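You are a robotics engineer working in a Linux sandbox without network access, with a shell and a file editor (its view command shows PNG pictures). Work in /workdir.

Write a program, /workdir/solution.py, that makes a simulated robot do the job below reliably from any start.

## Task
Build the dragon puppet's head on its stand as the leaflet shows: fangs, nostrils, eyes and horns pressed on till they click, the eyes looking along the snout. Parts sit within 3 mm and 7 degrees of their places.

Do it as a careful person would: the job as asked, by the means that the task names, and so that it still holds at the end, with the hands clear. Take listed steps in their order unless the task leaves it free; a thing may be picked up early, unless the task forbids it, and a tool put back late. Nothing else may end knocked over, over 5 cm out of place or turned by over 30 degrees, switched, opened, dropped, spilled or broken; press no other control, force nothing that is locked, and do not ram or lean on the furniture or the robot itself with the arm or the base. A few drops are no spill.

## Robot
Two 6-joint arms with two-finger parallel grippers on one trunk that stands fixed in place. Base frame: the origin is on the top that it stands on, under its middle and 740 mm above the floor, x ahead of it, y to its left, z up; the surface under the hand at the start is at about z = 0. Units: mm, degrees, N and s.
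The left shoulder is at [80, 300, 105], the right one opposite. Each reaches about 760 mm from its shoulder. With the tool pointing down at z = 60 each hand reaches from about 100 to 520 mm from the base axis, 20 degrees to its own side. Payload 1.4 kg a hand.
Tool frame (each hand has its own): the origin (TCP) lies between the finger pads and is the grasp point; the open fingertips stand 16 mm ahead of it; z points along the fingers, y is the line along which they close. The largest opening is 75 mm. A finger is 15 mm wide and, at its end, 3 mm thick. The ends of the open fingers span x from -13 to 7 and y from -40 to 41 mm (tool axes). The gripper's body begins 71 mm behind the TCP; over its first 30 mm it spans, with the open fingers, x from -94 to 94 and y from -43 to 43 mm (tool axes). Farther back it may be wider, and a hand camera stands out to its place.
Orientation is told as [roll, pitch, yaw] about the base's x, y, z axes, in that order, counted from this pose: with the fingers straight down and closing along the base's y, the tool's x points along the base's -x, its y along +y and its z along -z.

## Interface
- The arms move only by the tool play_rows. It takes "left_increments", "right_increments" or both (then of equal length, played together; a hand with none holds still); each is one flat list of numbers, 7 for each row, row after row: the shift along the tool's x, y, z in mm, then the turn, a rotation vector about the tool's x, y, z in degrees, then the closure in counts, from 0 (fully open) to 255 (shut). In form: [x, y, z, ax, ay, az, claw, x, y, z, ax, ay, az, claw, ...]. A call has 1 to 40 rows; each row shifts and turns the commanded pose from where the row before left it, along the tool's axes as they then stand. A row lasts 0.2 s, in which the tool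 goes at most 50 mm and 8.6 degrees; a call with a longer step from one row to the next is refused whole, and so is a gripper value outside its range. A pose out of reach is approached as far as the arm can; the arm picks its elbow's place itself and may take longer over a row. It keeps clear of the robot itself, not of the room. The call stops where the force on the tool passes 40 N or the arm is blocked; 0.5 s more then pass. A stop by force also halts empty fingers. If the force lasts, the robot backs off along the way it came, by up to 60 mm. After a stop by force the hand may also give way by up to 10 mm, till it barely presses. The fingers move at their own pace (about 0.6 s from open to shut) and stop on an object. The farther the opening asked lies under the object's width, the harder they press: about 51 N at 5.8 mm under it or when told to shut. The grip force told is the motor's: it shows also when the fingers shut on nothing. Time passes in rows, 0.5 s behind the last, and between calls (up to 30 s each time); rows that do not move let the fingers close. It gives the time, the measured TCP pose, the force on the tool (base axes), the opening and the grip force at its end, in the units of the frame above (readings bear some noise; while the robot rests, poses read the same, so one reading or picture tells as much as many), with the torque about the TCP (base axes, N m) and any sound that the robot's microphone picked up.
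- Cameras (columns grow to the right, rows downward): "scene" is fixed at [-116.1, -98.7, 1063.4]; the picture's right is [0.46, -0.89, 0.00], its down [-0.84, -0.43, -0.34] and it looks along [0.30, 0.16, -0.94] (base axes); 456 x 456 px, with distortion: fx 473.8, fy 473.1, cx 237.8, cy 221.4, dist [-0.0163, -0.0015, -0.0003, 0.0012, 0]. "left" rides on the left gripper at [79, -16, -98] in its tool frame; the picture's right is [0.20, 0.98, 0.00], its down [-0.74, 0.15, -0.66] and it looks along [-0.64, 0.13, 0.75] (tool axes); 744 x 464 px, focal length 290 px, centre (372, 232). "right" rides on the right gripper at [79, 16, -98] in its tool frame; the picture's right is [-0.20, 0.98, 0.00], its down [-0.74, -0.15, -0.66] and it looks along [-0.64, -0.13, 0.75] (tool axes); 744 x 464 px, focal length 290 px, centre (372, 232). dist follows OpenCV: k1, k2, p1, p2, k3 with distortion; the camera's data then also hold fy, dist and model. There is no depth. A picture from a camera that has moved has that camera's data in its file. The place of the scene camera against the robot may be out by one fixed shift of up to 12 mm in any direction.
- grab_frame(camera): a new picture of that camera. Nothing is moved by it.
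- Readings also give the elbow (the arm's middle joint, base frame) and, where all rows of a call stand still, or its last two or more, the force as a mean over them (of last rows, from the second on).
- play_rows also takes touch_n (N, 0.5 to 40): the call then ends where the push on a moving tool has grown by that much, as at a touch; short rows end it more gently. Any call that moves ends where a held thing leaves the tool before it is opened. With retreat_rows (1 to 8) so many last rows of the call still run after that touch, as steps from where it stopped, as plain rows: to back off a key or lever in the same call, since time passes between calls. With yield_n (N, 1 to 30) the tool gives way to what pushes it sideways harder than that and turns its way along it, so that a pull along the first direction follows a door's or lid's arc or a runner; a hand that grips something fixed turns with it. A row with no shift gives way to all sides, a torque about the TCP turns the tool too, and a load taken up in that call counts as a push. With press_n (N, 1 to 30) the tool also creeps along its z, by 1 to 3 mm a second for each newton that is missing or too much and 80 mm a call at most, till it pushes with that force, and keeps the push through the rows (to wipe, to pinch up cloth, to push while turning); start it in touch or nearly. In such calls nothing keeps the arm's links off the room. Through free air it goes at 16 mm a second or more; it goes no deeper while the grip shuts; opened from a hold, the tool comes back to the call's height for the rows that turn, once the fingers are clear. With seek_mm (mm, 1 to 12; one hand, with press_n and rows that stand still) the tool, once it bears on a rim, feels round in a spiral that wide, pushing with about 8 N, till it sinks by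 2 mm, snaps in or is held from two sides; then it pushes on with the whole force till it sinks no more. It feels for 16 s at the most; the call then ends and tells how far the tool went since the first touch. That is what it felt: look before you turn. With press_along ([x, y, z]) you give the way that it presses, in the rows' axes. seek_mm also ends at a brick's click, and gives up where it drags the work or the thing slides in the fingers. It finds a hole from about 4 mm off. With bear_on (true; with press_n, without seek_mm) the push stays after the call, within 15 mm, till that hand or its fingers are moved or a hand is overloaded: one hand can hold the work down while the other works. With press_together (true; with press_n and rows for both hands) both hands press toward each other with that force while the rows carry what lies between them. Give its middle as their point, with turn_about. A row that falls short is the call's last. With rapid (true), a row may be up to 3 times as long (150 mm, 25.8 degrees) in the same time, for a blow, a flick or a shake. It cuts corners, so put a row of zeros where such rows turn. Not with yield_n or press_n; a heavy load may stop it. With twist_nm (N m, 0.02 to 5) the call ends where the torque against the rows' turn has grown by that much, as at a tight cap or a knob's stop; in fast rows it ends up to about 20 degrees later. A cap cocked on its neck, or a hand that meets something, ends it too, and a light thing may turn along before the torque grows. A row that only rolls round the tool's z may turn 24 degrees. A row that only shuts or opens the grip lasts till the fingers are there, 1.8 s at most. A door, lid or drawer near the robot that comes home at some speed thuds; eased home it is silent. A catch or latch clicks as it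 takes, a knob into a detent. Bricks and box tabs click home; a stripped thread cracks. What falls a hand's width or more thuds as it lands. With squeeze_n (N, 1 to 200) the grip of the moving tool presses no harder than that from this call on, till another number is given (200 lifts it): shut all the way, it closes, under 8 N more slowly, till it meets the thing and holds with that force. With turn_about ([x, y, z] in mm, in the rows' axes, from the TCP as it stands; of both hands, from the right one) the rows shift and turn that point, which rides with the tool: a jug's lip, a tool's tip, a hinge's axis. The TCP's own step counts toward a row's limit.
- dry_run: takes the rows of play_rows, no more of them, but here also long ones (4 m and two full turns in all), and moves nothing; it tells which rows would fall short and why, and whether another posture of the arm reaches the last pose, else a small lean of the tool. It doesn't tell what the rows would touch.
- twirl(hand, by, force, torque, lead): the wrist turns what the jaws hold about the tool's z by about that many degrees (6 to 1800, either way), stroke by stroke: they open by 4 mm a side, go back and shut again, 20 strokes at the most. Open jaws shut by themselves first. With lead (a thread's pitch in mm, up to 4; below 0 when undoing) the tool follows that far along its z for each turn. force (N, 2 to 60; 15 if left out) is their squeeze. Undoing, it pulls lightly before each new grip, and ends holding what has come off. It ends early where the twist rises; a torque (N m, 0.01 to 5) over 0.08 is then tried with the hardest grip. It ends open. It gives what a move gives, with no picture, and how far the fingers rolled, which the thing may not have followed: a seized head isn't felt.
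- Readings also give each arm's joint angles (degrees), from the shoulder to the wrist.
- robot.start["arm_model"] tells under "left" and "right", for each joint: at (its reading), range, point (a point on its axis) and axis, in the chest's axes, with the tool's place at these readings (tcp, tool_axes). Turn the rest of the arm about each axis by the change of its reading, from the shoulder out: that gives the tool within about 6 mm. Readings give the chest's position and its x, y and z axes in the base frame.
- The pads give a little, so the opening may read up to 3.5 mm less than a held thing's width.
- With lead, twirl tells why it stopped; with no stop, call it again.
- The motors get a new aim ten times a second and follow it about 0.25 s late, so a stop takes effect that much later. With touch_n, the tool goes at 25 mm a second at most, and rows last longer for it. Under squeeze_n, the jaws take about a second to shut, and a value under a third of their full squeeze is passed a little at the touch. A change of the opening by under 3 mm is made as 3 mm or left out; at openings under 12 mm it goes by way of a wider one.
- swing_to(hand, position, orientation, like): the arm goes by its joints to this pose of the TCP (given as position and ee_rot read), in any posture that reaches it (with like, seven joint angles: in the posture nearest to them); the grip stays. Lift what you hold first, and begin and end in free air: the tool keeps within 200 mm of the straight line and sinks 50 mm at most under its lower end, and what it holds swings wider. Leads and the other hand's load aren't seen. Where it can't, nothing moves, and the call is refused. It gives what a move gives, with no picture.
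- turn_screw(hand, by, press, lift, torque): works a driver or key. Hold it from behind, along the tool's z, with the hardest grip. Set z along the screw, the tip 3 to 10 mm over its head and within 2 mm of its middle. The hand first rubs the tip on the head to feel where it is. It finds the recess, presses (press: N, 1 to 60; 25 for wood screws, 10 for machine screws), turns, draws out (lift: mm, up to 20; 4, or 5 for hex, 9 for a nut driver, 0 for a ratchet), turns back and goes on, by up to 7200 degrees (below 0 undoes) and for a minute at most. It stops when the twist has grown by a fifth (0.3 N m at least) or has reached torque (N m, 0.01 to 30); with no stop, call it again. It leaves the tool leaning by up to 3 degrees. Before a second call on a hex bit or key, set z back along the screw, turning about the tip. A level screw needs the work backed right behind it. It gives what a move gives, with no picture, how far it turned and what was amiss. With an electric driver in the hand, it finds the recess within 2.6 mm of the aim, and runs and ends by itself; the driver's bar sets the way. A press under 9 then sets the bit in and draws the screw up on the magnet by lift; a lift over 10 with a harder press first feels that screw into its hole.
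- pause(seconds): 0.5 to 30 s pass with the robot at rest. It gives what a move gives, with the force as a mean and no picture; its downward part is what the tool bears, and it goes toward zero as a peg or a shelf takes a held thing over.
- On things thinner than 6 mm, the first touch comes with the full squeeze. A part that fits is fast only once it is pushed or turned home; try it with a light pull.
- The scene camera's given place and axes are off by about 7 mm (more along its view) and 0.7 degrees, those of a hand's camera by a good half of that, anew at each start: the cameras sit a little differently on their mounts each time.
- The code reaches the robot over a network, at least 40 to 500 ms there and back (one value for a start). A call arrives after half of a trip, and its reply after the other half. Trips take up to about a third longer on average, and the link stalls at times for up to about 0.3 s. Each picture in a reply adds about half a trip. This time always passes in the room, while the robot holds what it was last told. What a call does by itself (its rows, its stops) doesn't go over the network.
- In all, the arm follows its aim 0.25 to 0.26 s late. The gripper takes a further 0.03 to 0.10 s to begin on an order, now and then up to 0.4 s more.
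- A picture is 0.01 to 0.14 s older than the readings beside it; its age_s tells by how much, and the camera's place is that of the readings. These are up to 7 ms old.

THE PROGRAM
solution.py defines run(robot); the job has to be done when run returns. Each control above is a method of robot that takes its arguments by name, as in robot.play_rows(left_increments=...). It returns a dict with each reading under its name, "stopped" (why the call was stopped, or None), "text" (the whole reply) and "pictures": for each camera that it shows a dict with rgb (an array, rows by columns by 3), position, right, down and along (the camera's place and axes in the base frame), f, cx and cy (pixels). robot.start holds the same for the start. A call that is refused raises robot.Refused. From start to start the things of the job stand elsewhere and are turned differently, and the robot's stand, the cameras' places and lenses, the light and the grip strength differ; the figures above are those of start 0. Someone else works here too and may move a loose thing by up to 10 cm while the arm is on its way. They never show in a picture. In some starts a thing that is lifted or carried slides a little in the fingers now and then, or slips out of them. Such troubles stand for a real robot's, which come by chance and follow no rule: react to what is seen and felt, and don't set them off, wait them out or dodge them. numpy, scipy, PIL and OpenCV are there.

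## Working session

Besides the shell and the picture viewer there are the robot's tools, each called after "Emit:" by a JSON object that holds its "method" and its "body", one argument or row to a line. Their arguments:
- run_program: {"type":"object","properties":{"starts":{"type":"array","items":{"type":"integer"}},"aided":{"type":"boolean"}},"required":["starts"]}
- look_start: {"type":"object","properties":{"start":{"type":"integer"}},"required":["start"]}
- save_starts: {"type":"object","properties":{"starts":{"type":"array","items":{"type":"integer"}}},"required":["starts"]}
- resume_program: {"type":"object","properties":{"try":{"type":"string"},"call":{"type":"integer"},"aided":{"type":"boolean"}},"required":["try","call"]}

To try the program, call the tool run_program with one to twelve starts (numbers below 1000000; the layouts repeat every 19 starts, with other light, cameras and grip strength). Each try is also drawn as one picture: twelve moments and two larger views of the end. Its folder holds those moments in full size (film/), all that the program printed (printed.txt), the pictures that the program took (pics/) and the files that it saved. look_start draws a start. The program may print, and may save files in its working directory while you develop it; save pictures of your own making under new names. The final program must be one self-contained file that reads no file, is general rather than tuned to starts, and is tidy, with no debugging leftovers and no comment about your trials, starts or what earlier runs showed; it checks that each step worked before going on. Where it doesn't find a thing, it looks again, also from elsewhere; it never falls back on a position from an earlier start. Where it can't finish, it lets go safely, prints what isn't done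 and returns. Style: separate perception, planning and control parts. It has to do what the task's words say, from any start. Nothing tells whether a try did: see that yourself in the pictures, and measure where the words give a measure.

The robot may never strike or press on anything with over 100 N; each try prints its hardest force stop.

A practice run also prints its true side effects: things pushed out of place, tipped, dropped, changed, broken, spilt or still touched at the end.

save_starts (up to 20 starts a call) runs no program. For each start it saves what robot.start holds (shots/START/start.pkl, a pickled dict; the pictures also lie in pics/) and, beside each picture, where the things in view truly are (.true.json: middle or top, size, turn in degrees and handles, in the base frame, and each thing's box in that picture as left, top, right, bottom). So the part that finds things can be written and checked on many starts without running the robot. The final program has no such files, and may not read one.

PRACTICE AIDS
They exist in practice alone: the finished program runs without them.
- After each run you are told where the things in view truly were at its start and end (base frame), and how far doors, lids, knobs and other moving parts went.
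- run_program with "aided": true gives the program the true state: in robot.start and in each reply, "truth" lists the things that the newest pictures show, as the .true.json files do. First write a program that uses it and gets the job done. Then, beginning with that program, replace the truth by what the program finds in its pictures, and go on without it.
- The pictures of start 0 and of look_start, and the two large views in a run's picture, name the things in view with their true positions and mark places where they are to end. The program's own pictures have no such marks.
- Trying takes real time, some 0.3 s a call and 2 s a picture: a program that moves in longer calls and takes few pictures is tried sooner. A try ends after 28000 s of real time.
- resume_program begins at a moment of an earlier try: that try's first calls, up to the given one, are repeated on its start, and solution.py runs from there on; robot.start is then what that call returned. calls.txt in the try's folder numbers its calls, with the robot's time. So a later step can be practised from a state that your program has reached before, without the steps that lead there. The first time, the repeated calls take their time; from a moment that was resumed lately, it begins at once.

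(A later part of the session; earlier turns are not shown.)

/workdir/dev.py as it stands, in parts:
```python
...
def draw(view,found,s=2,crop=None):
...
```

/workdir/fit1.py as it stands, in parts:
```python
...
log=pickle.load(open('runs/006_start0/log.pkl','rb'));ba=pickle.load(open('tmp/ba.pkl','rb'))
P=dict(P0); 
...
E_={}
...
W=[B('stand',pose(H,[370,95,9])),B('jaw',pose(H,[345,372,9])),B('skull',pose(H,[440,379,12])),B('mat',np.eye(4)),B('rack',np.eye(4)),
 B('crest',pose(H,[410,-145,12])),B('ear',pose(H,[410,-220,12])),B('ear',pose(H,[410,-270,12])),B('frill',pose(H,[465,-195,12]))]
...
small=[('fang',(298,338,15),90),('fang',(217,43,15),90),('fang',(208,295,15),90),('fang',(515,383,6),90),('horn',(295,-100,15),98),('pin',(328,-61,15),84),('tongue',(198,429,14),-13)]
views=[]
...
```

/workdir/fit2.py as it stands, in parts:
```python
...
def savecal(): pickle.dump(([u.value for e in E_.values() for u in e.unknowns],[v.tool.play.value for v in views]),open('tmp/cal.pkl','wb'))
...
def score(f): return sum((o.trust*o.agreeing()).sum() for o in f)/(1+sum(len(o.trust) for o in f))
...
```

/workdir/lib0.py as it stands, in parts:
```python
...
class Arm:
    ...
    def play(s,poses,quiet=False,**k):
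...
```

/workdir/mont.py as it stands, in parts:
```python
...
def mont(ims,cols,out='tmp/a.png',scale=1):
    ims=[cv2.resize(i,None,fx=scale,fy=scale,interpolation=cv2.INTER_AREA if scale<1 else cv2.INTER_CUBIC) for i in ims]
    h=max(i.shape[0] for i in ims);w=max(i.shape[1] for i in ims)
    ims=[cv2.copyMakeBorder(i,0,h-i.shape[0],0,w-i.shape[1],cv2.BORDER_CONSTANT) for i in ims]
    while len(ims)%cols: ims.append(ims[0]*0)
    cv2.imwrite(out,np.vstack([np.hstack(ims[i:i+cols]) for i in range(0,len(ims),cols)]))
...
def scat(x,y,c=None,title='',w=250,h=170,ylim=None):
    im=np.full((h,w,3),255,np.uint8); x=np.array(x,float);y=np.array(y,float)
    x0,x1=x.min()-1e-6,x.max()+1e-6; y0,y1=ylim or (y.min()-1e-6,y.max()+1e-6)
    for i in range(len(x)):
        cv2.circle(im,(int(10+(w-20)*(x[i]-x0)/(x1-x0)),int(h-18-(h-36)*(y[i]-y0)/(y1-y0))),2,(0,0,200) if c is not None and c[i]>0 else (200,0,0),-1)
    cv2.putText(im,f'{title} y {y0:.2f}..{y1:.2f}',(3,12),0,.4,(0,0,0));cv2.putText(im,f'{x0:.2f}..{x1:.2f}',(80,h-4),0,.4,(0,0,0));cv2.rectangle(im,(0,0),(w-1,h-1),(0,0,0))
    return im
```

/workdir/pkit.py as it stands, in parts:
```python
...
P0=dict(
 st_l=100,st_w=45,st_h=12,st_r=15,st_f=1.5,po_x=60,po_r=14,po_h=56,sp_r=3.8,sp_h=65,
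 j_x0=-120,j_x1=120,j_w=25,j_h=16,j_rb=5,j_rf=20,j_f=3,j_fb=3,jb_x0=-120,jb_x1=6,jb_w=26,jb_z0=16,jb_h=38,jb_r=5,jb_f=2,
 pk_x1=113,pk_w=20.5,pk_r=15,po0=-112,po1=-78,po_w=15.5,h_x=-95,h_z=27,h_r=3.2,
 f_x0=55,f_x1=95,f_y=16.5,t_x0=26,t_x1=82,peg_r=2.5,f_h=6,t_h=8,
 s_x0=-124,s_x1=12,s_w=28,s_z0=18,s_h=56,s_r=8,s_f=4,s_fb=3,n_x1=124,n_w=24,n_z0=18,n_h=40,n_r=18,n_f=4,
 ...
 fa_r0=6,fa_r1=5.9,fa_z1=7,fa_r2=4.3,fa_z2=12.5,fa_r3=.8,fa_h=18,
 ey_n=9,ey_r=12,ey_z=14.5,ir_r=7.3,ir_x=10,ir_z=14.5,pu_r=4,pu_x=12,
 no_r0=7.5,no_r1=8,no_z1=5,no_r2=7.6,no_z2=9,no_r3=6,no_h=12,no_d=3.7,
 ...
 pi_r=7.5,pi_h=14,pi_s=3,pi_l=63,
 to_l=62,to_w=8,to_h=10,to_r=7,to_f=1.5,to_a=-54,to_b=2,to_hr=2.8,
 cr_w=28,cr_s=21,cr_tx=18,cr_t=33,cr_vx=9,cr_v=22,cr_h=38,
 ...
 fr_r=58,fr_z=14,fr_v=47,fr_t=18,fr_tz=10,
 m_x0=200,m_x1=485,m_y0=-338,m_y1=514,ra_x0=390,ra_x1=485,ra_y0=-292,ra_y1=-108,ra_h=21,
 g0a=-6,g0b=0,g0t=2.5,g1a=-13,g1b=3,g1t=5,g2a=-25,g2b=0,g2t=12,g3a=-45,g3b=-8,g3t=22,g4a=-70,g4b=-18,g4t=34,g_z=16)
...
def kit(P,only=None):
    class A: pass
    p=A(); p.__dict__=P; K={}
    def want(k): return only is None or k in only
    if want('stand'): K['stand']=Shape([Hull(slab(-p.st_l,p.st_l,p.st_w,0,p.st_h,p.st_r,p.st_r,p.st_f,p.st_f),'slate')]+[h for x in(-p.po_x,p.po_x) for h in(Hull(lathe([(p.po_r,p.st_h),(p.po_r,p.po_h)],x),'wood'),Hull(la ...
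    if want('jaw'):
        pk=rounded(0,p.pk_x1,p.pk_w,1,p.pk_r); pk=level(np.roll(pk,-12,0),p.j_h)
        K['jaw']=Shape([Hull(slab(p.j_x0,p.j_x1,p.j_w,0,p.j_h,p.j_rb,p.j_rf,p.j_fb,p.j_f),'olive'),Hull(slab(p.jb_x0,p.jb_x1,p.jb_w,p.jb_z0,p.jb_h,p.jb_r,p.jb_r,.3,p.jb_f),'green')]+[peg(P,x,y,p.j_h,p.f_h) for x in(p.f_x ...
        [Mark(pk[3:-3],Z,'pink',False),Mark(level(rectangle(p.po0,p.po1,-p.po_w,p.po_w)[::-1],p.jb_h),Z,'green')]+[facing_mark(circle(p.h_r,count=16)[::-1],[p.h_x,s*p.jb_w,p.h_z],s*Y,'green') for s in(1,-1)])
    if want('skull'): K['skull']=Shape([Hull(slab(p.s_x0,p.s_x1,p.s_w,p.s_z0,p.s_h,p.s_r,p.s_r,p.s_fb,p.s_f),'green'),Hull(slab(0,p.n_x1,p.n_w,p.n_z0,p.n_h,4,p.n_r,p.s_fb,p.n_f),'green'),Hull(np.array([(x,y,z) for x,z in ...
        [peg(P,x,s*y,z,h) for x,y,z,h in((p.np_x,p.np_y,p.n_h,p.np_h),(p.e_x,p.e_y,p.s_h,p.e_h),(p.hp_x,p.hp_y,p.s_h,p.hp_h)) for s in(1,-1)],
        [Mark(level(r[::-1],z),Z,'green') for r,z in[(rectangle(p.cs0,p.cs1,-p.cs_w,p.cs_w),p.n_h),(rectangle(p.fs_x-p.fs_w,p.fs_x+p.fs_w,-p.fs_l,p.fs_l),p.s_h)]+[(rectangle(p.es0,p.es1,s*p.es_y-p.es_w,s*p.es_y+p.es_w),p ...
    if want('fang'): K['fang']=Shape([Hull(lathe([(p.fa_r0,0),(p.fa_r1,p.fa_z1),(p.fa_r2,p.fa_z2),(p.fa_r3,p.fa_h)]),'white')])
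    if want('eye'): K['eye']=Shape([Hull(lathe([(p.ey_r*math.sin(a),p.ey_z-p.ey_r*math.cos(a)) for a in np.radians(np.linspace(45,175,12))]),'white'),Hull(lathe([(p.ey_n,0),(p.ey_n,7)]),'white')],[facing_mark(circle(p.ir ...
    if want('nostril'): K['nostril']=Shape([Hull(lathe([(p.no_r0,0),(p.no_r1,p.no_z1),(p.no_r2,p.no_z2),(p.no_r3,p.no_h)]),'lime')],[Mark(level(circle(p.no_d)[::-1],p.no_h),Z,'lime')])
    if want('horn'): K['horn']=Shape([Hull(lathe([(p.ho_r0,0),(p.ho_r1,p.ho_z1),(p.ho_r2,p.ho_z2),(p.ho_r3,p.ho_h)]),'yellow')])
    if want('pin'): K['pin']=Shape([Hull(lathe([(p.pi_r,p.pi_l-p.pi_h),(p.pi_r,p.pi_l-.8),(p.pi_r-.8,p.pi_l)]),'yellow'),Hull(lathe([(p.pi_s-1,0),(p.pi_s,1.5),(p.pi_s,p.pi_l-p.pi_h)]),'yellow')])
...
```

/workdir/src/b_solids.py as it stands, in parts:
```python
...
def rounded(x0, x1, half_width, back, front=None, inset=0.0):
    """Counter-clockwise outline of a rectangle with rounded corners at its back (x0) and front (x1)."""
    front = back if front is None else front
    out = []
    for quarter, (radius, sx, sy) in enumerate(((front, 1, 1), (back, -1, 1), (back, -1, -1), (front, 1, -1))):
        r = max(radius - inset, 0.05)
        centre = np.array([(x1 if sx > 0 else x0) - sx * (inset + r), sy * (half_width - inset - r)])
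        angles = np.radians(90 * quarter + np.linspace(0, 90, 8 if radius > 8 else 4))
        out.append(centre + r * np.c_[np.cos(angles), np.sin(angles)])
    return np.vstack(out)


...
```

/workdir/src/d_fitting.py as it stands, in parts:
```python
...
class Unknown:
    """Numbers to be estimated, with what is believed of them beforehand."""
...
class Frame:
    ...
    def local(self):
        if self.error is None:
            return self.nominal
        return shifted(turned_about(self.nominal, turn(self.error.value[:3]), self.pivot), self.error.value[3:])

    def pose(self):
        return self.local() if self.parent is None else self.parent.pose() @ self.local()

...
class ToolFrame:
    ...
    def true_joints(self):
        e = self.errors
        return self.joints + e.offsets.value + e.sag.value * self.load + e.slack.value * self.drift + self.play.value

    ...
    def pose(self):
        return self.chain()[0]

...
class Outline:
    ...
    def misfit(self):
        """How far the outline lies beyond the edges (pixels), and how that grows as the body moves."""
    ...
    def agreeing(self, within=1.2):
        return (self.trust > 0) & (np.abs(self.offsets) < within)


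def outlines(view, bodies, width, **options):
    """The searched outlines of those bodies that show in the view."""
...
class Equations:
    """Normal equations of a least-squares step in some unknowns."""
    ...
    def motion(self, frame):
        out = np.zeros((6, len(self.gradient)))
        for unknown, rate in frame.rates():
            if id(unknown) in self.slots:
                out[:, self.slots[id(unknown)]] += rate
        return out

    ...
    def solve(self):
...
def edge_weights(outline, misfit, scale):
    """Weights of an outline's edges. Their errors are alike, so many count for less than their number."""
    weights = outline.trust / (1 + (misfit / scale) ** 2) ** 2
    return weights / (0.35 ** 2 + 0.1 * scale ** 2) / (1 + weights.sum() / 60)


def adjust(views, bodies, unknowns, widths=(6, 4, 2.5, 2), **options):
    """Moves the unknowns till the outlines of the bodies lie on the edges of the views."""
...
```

View /workdir/tmp/a.png

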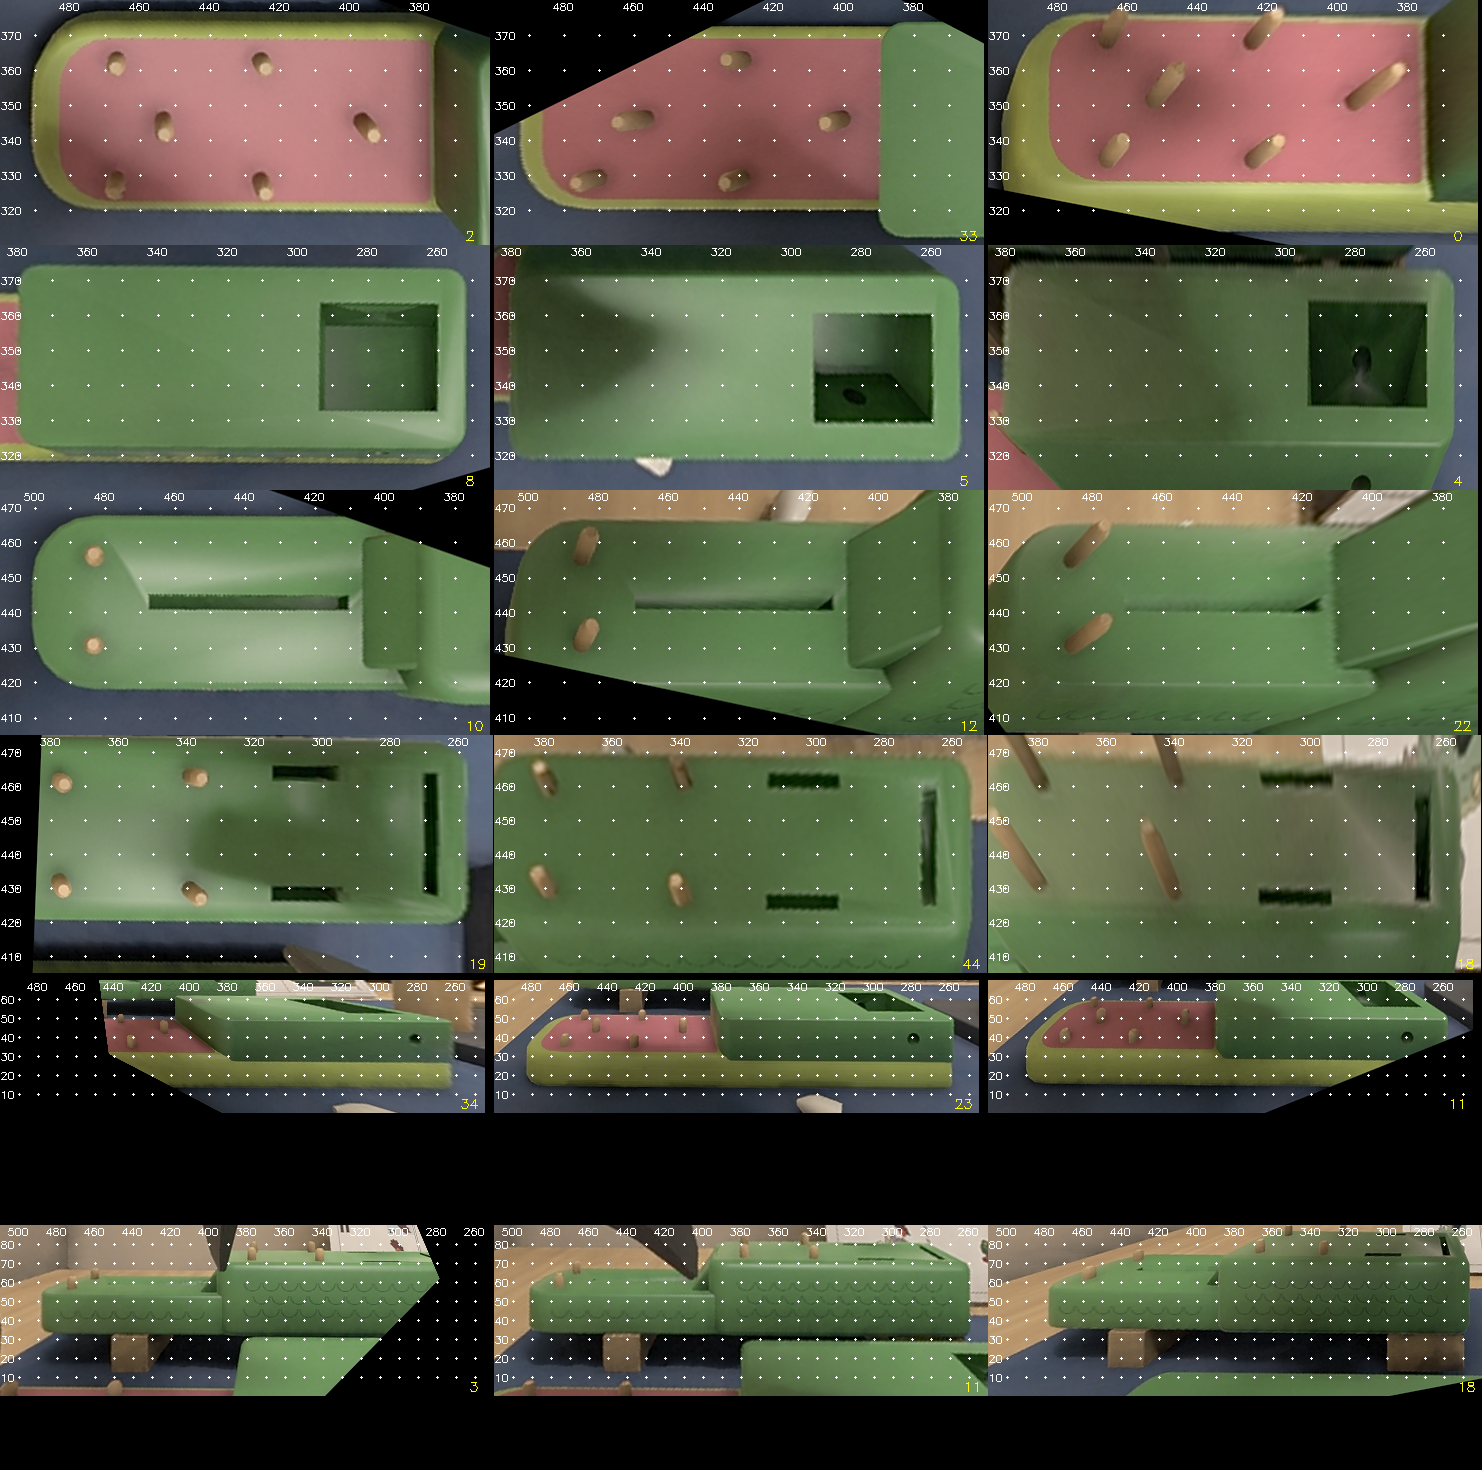

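```bash
cd /workdir && cat > pfit.py <<'E'
# joint fit of kit parameters
class RawHull:
    def __init__(s,points,paint=None): s.raw=np.asarray(points,float)
class RawMark:
    def __init__(s,points,facing,paint,closed=True): s.raw=np.asarray(points,float)
class RawShape:
    def __init__(s,h,m=()): s.f=list(h)+list(m)
def rawkit(P,only=None):
    g=globals(); old=g['Hull'],g['Mark'],g['Shape']; g['Hull'],g['Mark'],g['Shape']=RawHull,RawMark,RawShape
    try: return {k:[f.raw for f in v.f] for k,v in kit(P,only).items()}
    finally: g['Hull'],g['Mark'],g['Shape']=old
def derivs(P,names):
    R0=rawkit(P); D={k:{} for k in R0}
    for j,n in enumerate(names):
        R1=rawkit({**P,n:P[n]+.01})
        for k in R0:
            d=np.vstack([b-a for a,b in zip(R0[k],R1[k])])/.01
            if np.abs(d).max()>1e-6: D[k][j]=d
    from scipy.spatial import cKDTree
    return {k:(cKDTree(np.vstack([np.c_[a,np.full(len(a),i*1000.)] for i,a in enumerate(R0[k])])),np.array(list(D[k]),int),np.stack(list(D[k].values()),-1) if D[k] else None) for k in R0}
def pfit(views,bodies,unknowns,names,widths,spread=2.,fingers=False,**opt):
    global K
    for width in widths:
        K=kit(P)
        for v in views:
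            for b in v.bodies:
                if b.kind in K: b.shape=K[b.kind]
        found=[o for v in views for o in outlines(v,bodies+(v.fg if fingers else []),width,**opt)]
        D=derivs(P,names); u=Unknown([spread]*len(names),np.array([P0[n]-P[n] for n in names])); u.value*=0
        for o in found:
            tree,js,d=D[o.body.kind]; o.js=js; o.l0=o.local.copy()
            if d is None: continue
            a,b=(tree.query(np.c_[p,o.owner*1000.])[1] for p in(o.start,o.end))
            o.d=d[a]*(1-o.share[:,None,None])+d[b]*o.share[:,None,None]
        for scale in(width,.6*width,.4*width):
            eq=Equations(unknowns+[u]); cams={id(v):eq.motion(v.frame) for v in views}; s0=eq.slots[id(u)].start
            for o in found:
                if len(o.js): o.local=o.l0+o.d@u.value[o.js]
                m,rows=o.misfit(); mo=eq.motion(o.body.frame)-cams[id(o.view)]
                if len(o.js):
                    rows=np.c_[rows,np.einsum('ni,nij->nj',rows[:,3:]@o.body.pose()[:3,:3],o.d)]
                    ex=np.zeros((len(o.js),mo.shape[1])); ex[np.arange(len(o.js)),s0+o.js]=1; mo=np.vstack([mo,ex])
                eq.add(m,rows,edge_weights(o,m,scale),mo)
            eq.solve()
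        for n,x in zip(names,u.value): P[n]+=x
    K=kit(P)
    for v in views:
        for b in v.bodies:
            if b.kind in K: b.shape=K[b.kind]
    found=[o for v in views for o in outlines(v,bodies+(v.fg if fingers else []),2.5,**opt)]
    print('score',round(score(found),3),'rms',np.sqrt(np.mean(np.concatenate([o.offsets[o.agreeing()] for o in found])**2)).round(3))
    return found,dict(zip(names,np.sqrt(np.diag(u.covariance))))
E
python3 - <<'E'
import re
s=open('/workdir/pkit.py').read()
s=s.replace("m_x1=485,m_y0=-338,m_y1=514,ra_x0=390,ra_x1=485,ra_y0=-292,ra_y1=-108,ra_h=21","m_x1=500,m_y0=-338,m_y1=520,ra_x0=395,ra_x1=480,ra_y0=-295,ra_y1=-100,ra_h=21")
s=s.replace("pk_w=20.5","pk_w=22.5").replace("f_x0=55,f_x1=95,f_y=16.5,t_x0=26","f_x0=54,f_x1=95,f_y=17,t_x0=26").replace("j_w=25,","j_w=26,").replace("ir_z=14.5","ir_z=16").replace("to_a=-54,to_b=2","to_a=-52,to_b=4")
open('/workdir/pkit.py','w').write(s)
E
cat > t3.py <<'E'
exec(open('fit2.py').read());exec(open('pfit.py').read())
for v in views:
    v.tool.play.value*=0
U=[u for e in E_.values() for u in e.unknowns]; PL=[v.tool.play for v in views]
BU=[b.frame.error for b in W if b.frame.error]
f=adjust(views,W,U+BU,(10,8,6))
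f=adjust(views,W,U+BU+PL,(8,6,4))
names=[n for n in P0 if not n.startswith('g')]
f,sd=pfit(views,W,U+BU+PL,names,(6,5,4,3,3,2.5,2,2))
for e in E_.values(): print(*[u.value for u in e.unknowns])
print(' '.join(f'{n}={P[n]:.1f}'+('?' if sd[n]>.3 else '') for n in names))
print([(v.i,round(score([o for o in f if o.view is v]),2)) for v in views if score([o for o in f if o.view is v])<.4])
print(np.std([v.tool.play.value for v in views],0))
pickle.dump(P,open('tmp/P.pkl','wb')); savecal(); pickle.dump([(b.kind,b.pose()) for b in W[-7:]],open('tmp/small.pkl','wb'))
mont([draw(views[i],f,1)[140:] for i in(4,9,24,16,55,45,2,10)],2)
E
time python3 t3.py | sed 's/np.float64//g'
```

```text
Traceback (most recent call last):
  File "/workdir/t3.py", line 9, in <module>
    f,sd=pfit(views,W,U+BU+PL,names,(6,5,4,3,3,2.5,2,2))
         ~~~~^^^^^^^^^^^^^^^^^^^^^^^^^^^^^^^^^^^^^^^^^^^
  File "<string>", line 29, in pfit
  File "<string>", line 17, in derivs
ValueError: operands could not be broadcast together with shapes (256,3) (128,3) 

real	0m14.901s
user	0m16.537s
sys	0m0.483s
```

View /workdir/tmp/a.png

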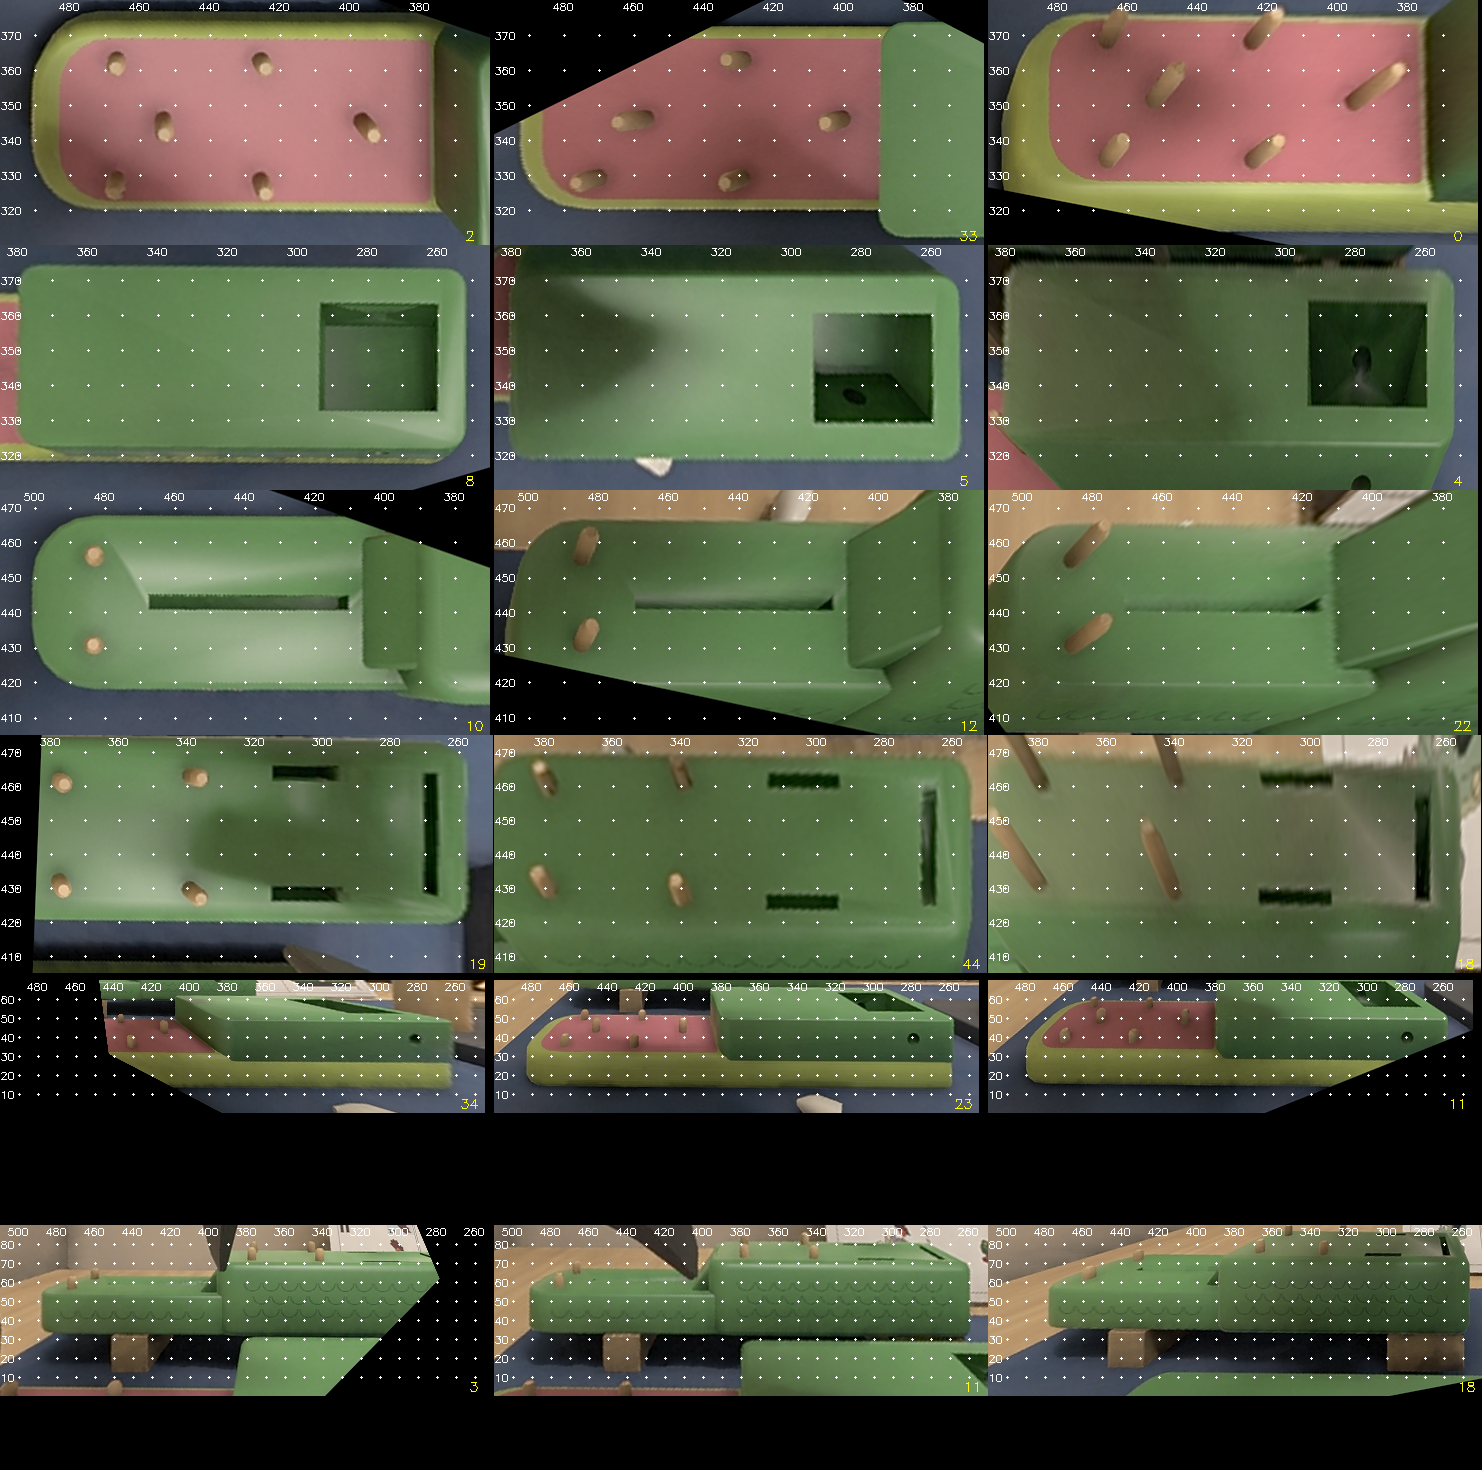

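```bash
cd /workdir && sed -i 's/np.linspace(0, 90, 8 if radius > 8 else 4)/np.linspace(0, 90, 7)/' src/a_geometry.py src/b_solids.py && sed -i 's/np.roll(pk,-12,0)/np.roll(pk,-14,0)/; s/pk\[3:-3\]/pk[6:-6]/' pkit.py && time python3 t3.py 2>&1 | sed 's/np.float64//g' | tail -20
```

```text
score 0.631 rms 0.333
[-0.3   0.22  0.36  3.4  -0.69  3.78] [-0.4  -0.94  0.   16.4   1.87 -4.28] [0.   0.03 0.   0.43 0.3  0.  ] [-0.04 -0.    0.   -0.03 -0.03 -0.  ] [-0.32 -0.   -0.14 -3.93  3.62  0.04]
[-0.25  0.02 -0.42  4.62 -0.63 -6.74] [-0.4  -0.42 -0.   17.7   4.11 -7.68] [ 0.    0.03  0.01  0.24  0.12 -0.  ] [-0.07  0.   -0.01  0.   -0.02  0.03] [-0.2   0.33  0.01 -1.45 -1.13 -0.54]
st_l=99.9 st_w=44.9 st_h=14.1 st_r=15.4 st_f=2.2 po_x=60.0 po_r=13.9 po_h=55.3 sp_r=3.9 sp_h=65.0 j_x0=-120.1 j_x1=119.5 j_w=26.0 j_h=18.3 j_rb=8.2 j_rf=18.3 j_f=3.3 j_fb=3.9 jb_x0=-120.1 jb_x1=7.5 jb_w=25.9 jb_z0=15.8 jb_h=38.2 jb_r=5.9 jb_f=0.8 pk_x1=111.3 pk_w=22.5 pk_r=14.2 po0=-112.0 po1=-78.4 po_w=15.3 h_x=-95.2 h_z=28.2 h_r=3.2 f_x0=55.4 f_x1=95.3 f_y=16.5 t_x0=27.5 t_x1=82.3 peg_r=2.4 f_h=5.7 t_h=7.6 s_x0=-124.2 s_x1=18.1 s_w=28.0 s_z0=17.9 s_h=57.0 s_r=8.4 s_f=4.4 s_fb=2.9 n_x1=123.5 n_w=25.2 n_z0=17.0 n_h=38.9 n_r=19.2 n_f=2.4 np_x=105.2 np_y=12.4 np_h=6.8 e_x=-0.5 e_y=15.0 e_h=6.7 hp_x=-39.5 hp_y=17.0 hp_h=6.5 cs0=29.0? cs1=89.9? cs_w=2.1 es0=-84.9 es1=-63.9 es_y=17.9 es_w=2.2 fs_x=-111.3 fs_l=18.2 fs_w=2.2 fa_r0=6.0 fa_r1=6.0 fa_z1=9.0 fa_r2=4.6 fa_z2=12.9 fa_r3=1.3 fa_h=17.9 ey_n=9.5 ey_r=11.9 ey_z=14.7 ir_r=7.0 ir_x=8.7 ir_z=17.5 pu_r=4.1 pu_x=11.4 no_r0=7.4 no_r1=7.9 no_z1=4.3? no_r2=7.9 no_z2=8.9 no_r3=5.9 no_h=12.0 no_d=3.8 ho_r0=8.0 ho_r1=8.0 ho_z1=15.7? ho_r2=5.8 ho_z2=30.9? ho_r3=1.5 ho_h=51.6 pi_r=7.9 pi_h=15.7 pi_s=2.5 pi_l=62.5 to_l=61.7 to_w=7.8 to_h=9.0 to_r=7.1? to_f=0.5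 to_a=-47.9 to_b=6.9 to_hr=2.7 cr_w=28.0 cr_s=21.7 cr_tx=18.7 cr_t=32.7 cr_vx=9.3 cr_v=21.6 cr_h=37.6 ea_w0=9.3? ea_z0=8.2? ea_w1=13.9 ea_z1=23.9 ea_w2=9.0 ea_z2=37.7 ea_h=47.7 fr_r=58.3 fr_z=13.2 fr_v=46.3 fr_t=17.6? fr_tz=11.6? m_x0=203.2 m_x1=496.5 m_y0=-331.5 m_y1=521.3 ra_x0=395.3 ra_x1=479.7 ra_y0=-294.7 ra_y1=-95.2 ra_h=20.9
[]
[0.13 0.08 0.12 0.12 0.12 0.09]
real	0m43.673s
user	0m48.045s
sys	0m0.502s
```

View /workdir/tmp/a.png

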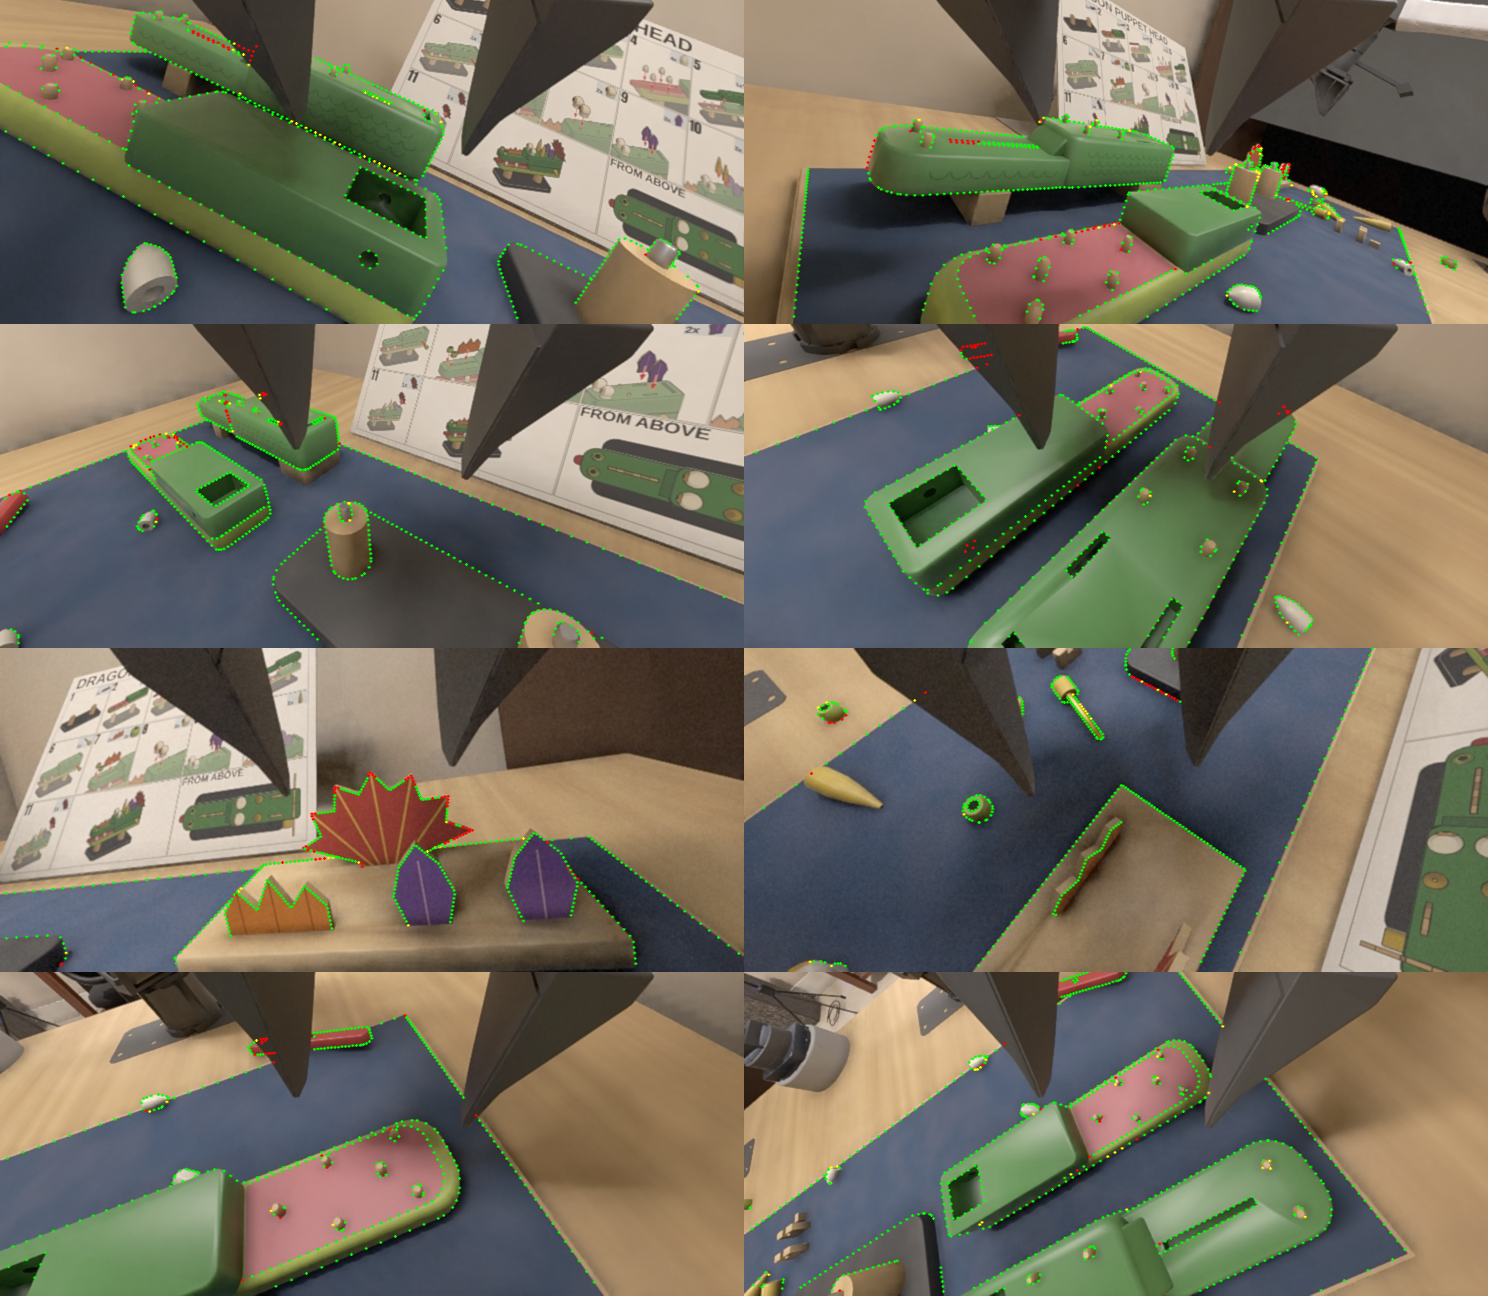

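```bash
cd /workdir
cat > v.py <<'E'
exec(open('fit2.py').read())
ims=[]
for side in SIDES:
    vs=[v for v in views if log[v.i]['side']==side and log[v.i]['tag']!='fing']
    q=np.array([v.tool.joints for v in vs]); qc=np.array([log[v.i]['qc'] for v in vs]); ld=np.array([v.tool.load for v in vs])
    d=qc-q
    for j in range(6): ims.append(scat(ld[:,j] if j in(1,2,3,4) else q[:,j],d[:,j],np.r_[0,np.diff(qc[:,j])],f'{side} lag{j}'))
    e=E_[side]; pl=np.array([v.tool.true_joints()-v.tool.joints-e.offsets.value for v in vs])
    for j in range(6): ims.append(scat(ld[:,j] if j in(1,2,3,4) else q[:,j],pl[:,j],np.r_[0,np.diff(qc[:,j])],f'{side} play{j}'))
mont(ims,6)
rec,_=pickle.load(open('runs/007_start0/log.pkl','rb'))
for r in rec[:38]: print(r['tag'],(r['cp']-[270,190,60]).round(1),(r['p']-[270,190,60]).round(1),(r['qc']-r['q']).round(2))
for k in range(0,19,3):
    s=pickle.load(open(f'shots/{k}/start.pkl','rb')); print(s['left_position'],s['left_ee_rot'],s['right_position'],s['right_ee_rot'])
print([k for k in s]); print(s['text'][:1500] if 'text' in s else '')
E
python3 v.py 2>&1 | tail -80
```

```text
arrive [0. 0. 0.] [ 1.1 -0.5 -0. ] [ 0.12 -0.37  0.35 -0.09  0.2   0.12]
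pause [0. 0. 0.] [ 1.1 -0.4 -0.4] [ 0.12 -0.47  0.35 -0.09  0.2   0.22]
pause [0. 0. 0.] [ 1.1 -0.4 -0.4] [ 0.12 -0.47  0.35 -0.09  0.2   0.22]
pause [0. 0. 0.] [ 1.1 -0.4 -0.4] [ 0.12 -0.47  0.35 -0.09  0.2   0.22]
pause [0. 0. 0.] [ 1.1 -0.4 -0. ] [ 0.12 -0.37  0.35 -0.09  0.2   0.22]
step0 [0.5 0.  0. ] [ 1.3 -0.  -0.4] [ 0.17 -0.37  0.25 -0.08  0.2   0.17]
step0 [1. 0. 0.] [ 1.3 -0.  -0.4] [ 0.13 -0.27  0.14 -0.08  0.2   0.13]
step0 [1.5 0.  0. ] [ 1.3 -0.  -0.4] [ 0.09 -0.17  0.04 -0.07  0.2   0.09]
step0 [2. 0. 0.] [ 1.3 -0.  -0.4] [ 0.05 -0.07 -0.07 -0.06  0.2   0.05]
step0 [2.5 0.  0. ] [ 1.7 -0.2 -0.4] [ 0.01 -0.07 -0.07 -0.06  0.2   0.01]
step0 [3. 0. 0.] [ 1.7 -0.2 -0.4] [-0.03  0.02 -0.17 -0.05  0.2  -0.03]
step0 [3.5 0.  0. ] [ 1.7 -0.2 -0.4] [-0.07  0.12 -0.28 -0.04  0.2  -0.07]
step0 [4. 0. 0.] [ 2.6 -0.6 -0.1] [-0.11  0.12 -0.18 -0.04  0.2  -0.11]
step0 [3.5 0.  0. ] [ 2.6 -0.6 -0.1] [-0.07  0.02 -0.08 -0.04  0.2  -0.07]
step0 [3. 0. 0.] [ 2.6 -0.6 -0.1] [-0.03 -0.08  0.03 -0.05  0.2  -0.03]
step0 [2.5 0.  0. ] [ 2.4 -1.1 -0.1] [-0.09 -0.17  0.13 -0.06  0.2  -0.09]
step0 [2. 0. 0.] [ 2.4 -0.1 -0.1] [ 0.15 -0.17  0.13 -0.06  0.2   0.05]
step0 [1.5 0.  0. ] [ 2.  -0.8 -0.1] [-0.01 -0.27  0.24 -0.07  0.2   0.09]
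step0 [1. 0. 0.] [ 2.  -0.8 -0.1] [ 0.03 -0.37  0.34 -0.08  0.2   0.13]
step0 [0.5 0.  0. ] [ 0.9 -0.8 -0.4] [-0.03 -0.37  0.25 -0.08  0.2   0.07]
step0 [0. 0. 0.] [ 0.8 -0.4  0.4] [ 0.12 -0.27  0.35 -0.19  0.2   0.12]
step1 [0.  0.5 0. ] [ 0.8 -0.4  0.4] [ 0.02 -0.31  0.4  -0.19  0.2   0.02]
step1 [0. 1. 0.] [-0.   0.4 -0.3] [ 0.03 -0.25  0.14 -0.09  0.2  -0.07]
step1 [0.  1.5 0. ] [-0.4  0.6 -0.2] [-0.07 -0.29  0.19 -0.19  0.2  -0.17]
step1 [0. 2. 0.] [ 0.1  0.8 -0.3] [-0.16 -0.33  0.23 -0.1   0.1  -0.16]
step1 [0.  2.5 0. ] [0.6 1.6 0.4] [-0.06 -0.18  0.27 -0.1   0.1  -0.06]
step1 [0. 3. 0.] [0.6 1.6 0.4] [-0.16 -0.22  0.32 -0.1   0.1  -0.16]
step1 [0.  3.5 0. ] [0.8 2.  0.4] [-0.15 -0.26  0.36 -0.1   0.1  -0.15]
step1 [0. 4. 0.] [0.5 2.7 0.1] [-0.15 -0.3   0.31 -0.1   0.1  -0.15]
step1 [0.  3.5 0. ] [0.5 2.7 0.1] [-0.05 -0.26  0.26 -0.1   0.1  -0.05]
step1 [0. 3. 0.] [0.3 2.3 0.1] [-0.06 -0.22  0.22 -0.1   0.1   0.04]
step1 [0.  2.5 0. ] [0.3 2.3 0.1] [ 0.04 -0.18  0.17 -0.1   0.1   0.04]
step1 [0. 2. 0.] [-0.1  1.4  0.1] [-0.06 -0.13  0.13 -0.1   0.1   0.04]
step1 [0.  1.5 0. ] [-0.1  1.4  0.1] [ 0.03 -0.09  0.09 -0.09  0.1   0.13]
step1 [0. 1. 0.] [-0.1  1.4  0.1] [ 0.13 -0.05  0.04 -0.09  0.1   0.23]
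step1 [0.  0.5 0. ] [-0.4  0.6  0.1] [ 0.02 -0.01 -0.   -0.09  0.1   0.12]
step1 [0. 0. 0.] [-0.4  0.6  0.1] [ 0.12  0.03 -0.05 -0.09  0.1   0.22]
step2 [0.  0.  0.5] [-0.4  0.6  0.1] [ 0.12  0.   -0.13  0.03  0.1   0.22]
[397.8, 296.8, 103.2] [-0.3, 1.2, 0.0] [398.1, -297.2, 118.3] [0.1, 1.8, -0.4]
[396.0, 297.3, 113.7] [-0.1, 1.6, 0.0] [398.2, -297.0, 120.6] [0.2, 1.6, 0.1]
[397.0, 296.7, 113.0] [-0.2, 1.3, 0.0] [397.9, -297.5, 119.5] [0.1, 1.7, -0.1]
[399.2, 297.0, 118.4] [-0.2, 0.9, 0.0] [397.8, -297.4, 120.0] [0.2, 1.6, 0.0]
[395.3, 297.0, 115.1] [-0.2, 1.8, 0.0] [397.3, -297.3, 120.8] [0.2, 1.8, 0.1]
[397.4, 296.7, 113.4] [-0.2, 1.2, 0.0] [187.0, -627.6, 119.9] [-0.7, 0.3, -0.2]
[395.7, 297.1, 106.8] [-0.2, 1.6, 0.0] [398.2, -297.1, 122.9] [0.1, 0.9, 0.0]
['stopped', 'text', 't', 'left_position', 'left_ee_rot', 'left_contact_force', 'left_moment', 'left_opening', 'left_gripper_force', 'left_joint angles', 'left_elbow', 'right_position', 'right_ee_rot', 'right_contact_force', 'right_moment', 'right_opening', 'right_gripper_force', 'right_joint angles', 'right_elbow', 'chest position', 'chest axes', 'pictures', 'arm_model']
t: 0.0
left_position: [395.7, 297.1, 106.8]
left_ee_rot: [-0.2, 1.6, 0.0]
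left_contact_force: [0.5, 0.5, -0.5]
left_moment: [-0.03, 0.05, 0.02]
left_opening: 75.0
left_gripper_force: 0.0
left_joint angles: [0.3, 25.7, 0.0, 77.4, 78.5, 89.8, 0.4]
left_elbow: [193.9, 299.1, 343.1]
right_position: [398.2, -297.1, 122.9]
right_ee_rot: [0.1, 0.9, 0.0]
right_contact_force: [-0.4, -0.4, -0.7]
right_moment: [0.01, 0.0, 0.0]
right_opening: 75.0
right_gripper_force: 0.1
right_joint angles: [0.3, 25.7, 0.0, 73.5, 81.6, 89.9, 0.4]
right_elbow: [194.9, -299.2, 342.9]
chest position: [-0.1, -0.2, 105.0]
chest axes: [[1.0, 0.0, 0.0], [0.0, 1.0, 0.0], [0.0, 0.0, 1.0]]
```

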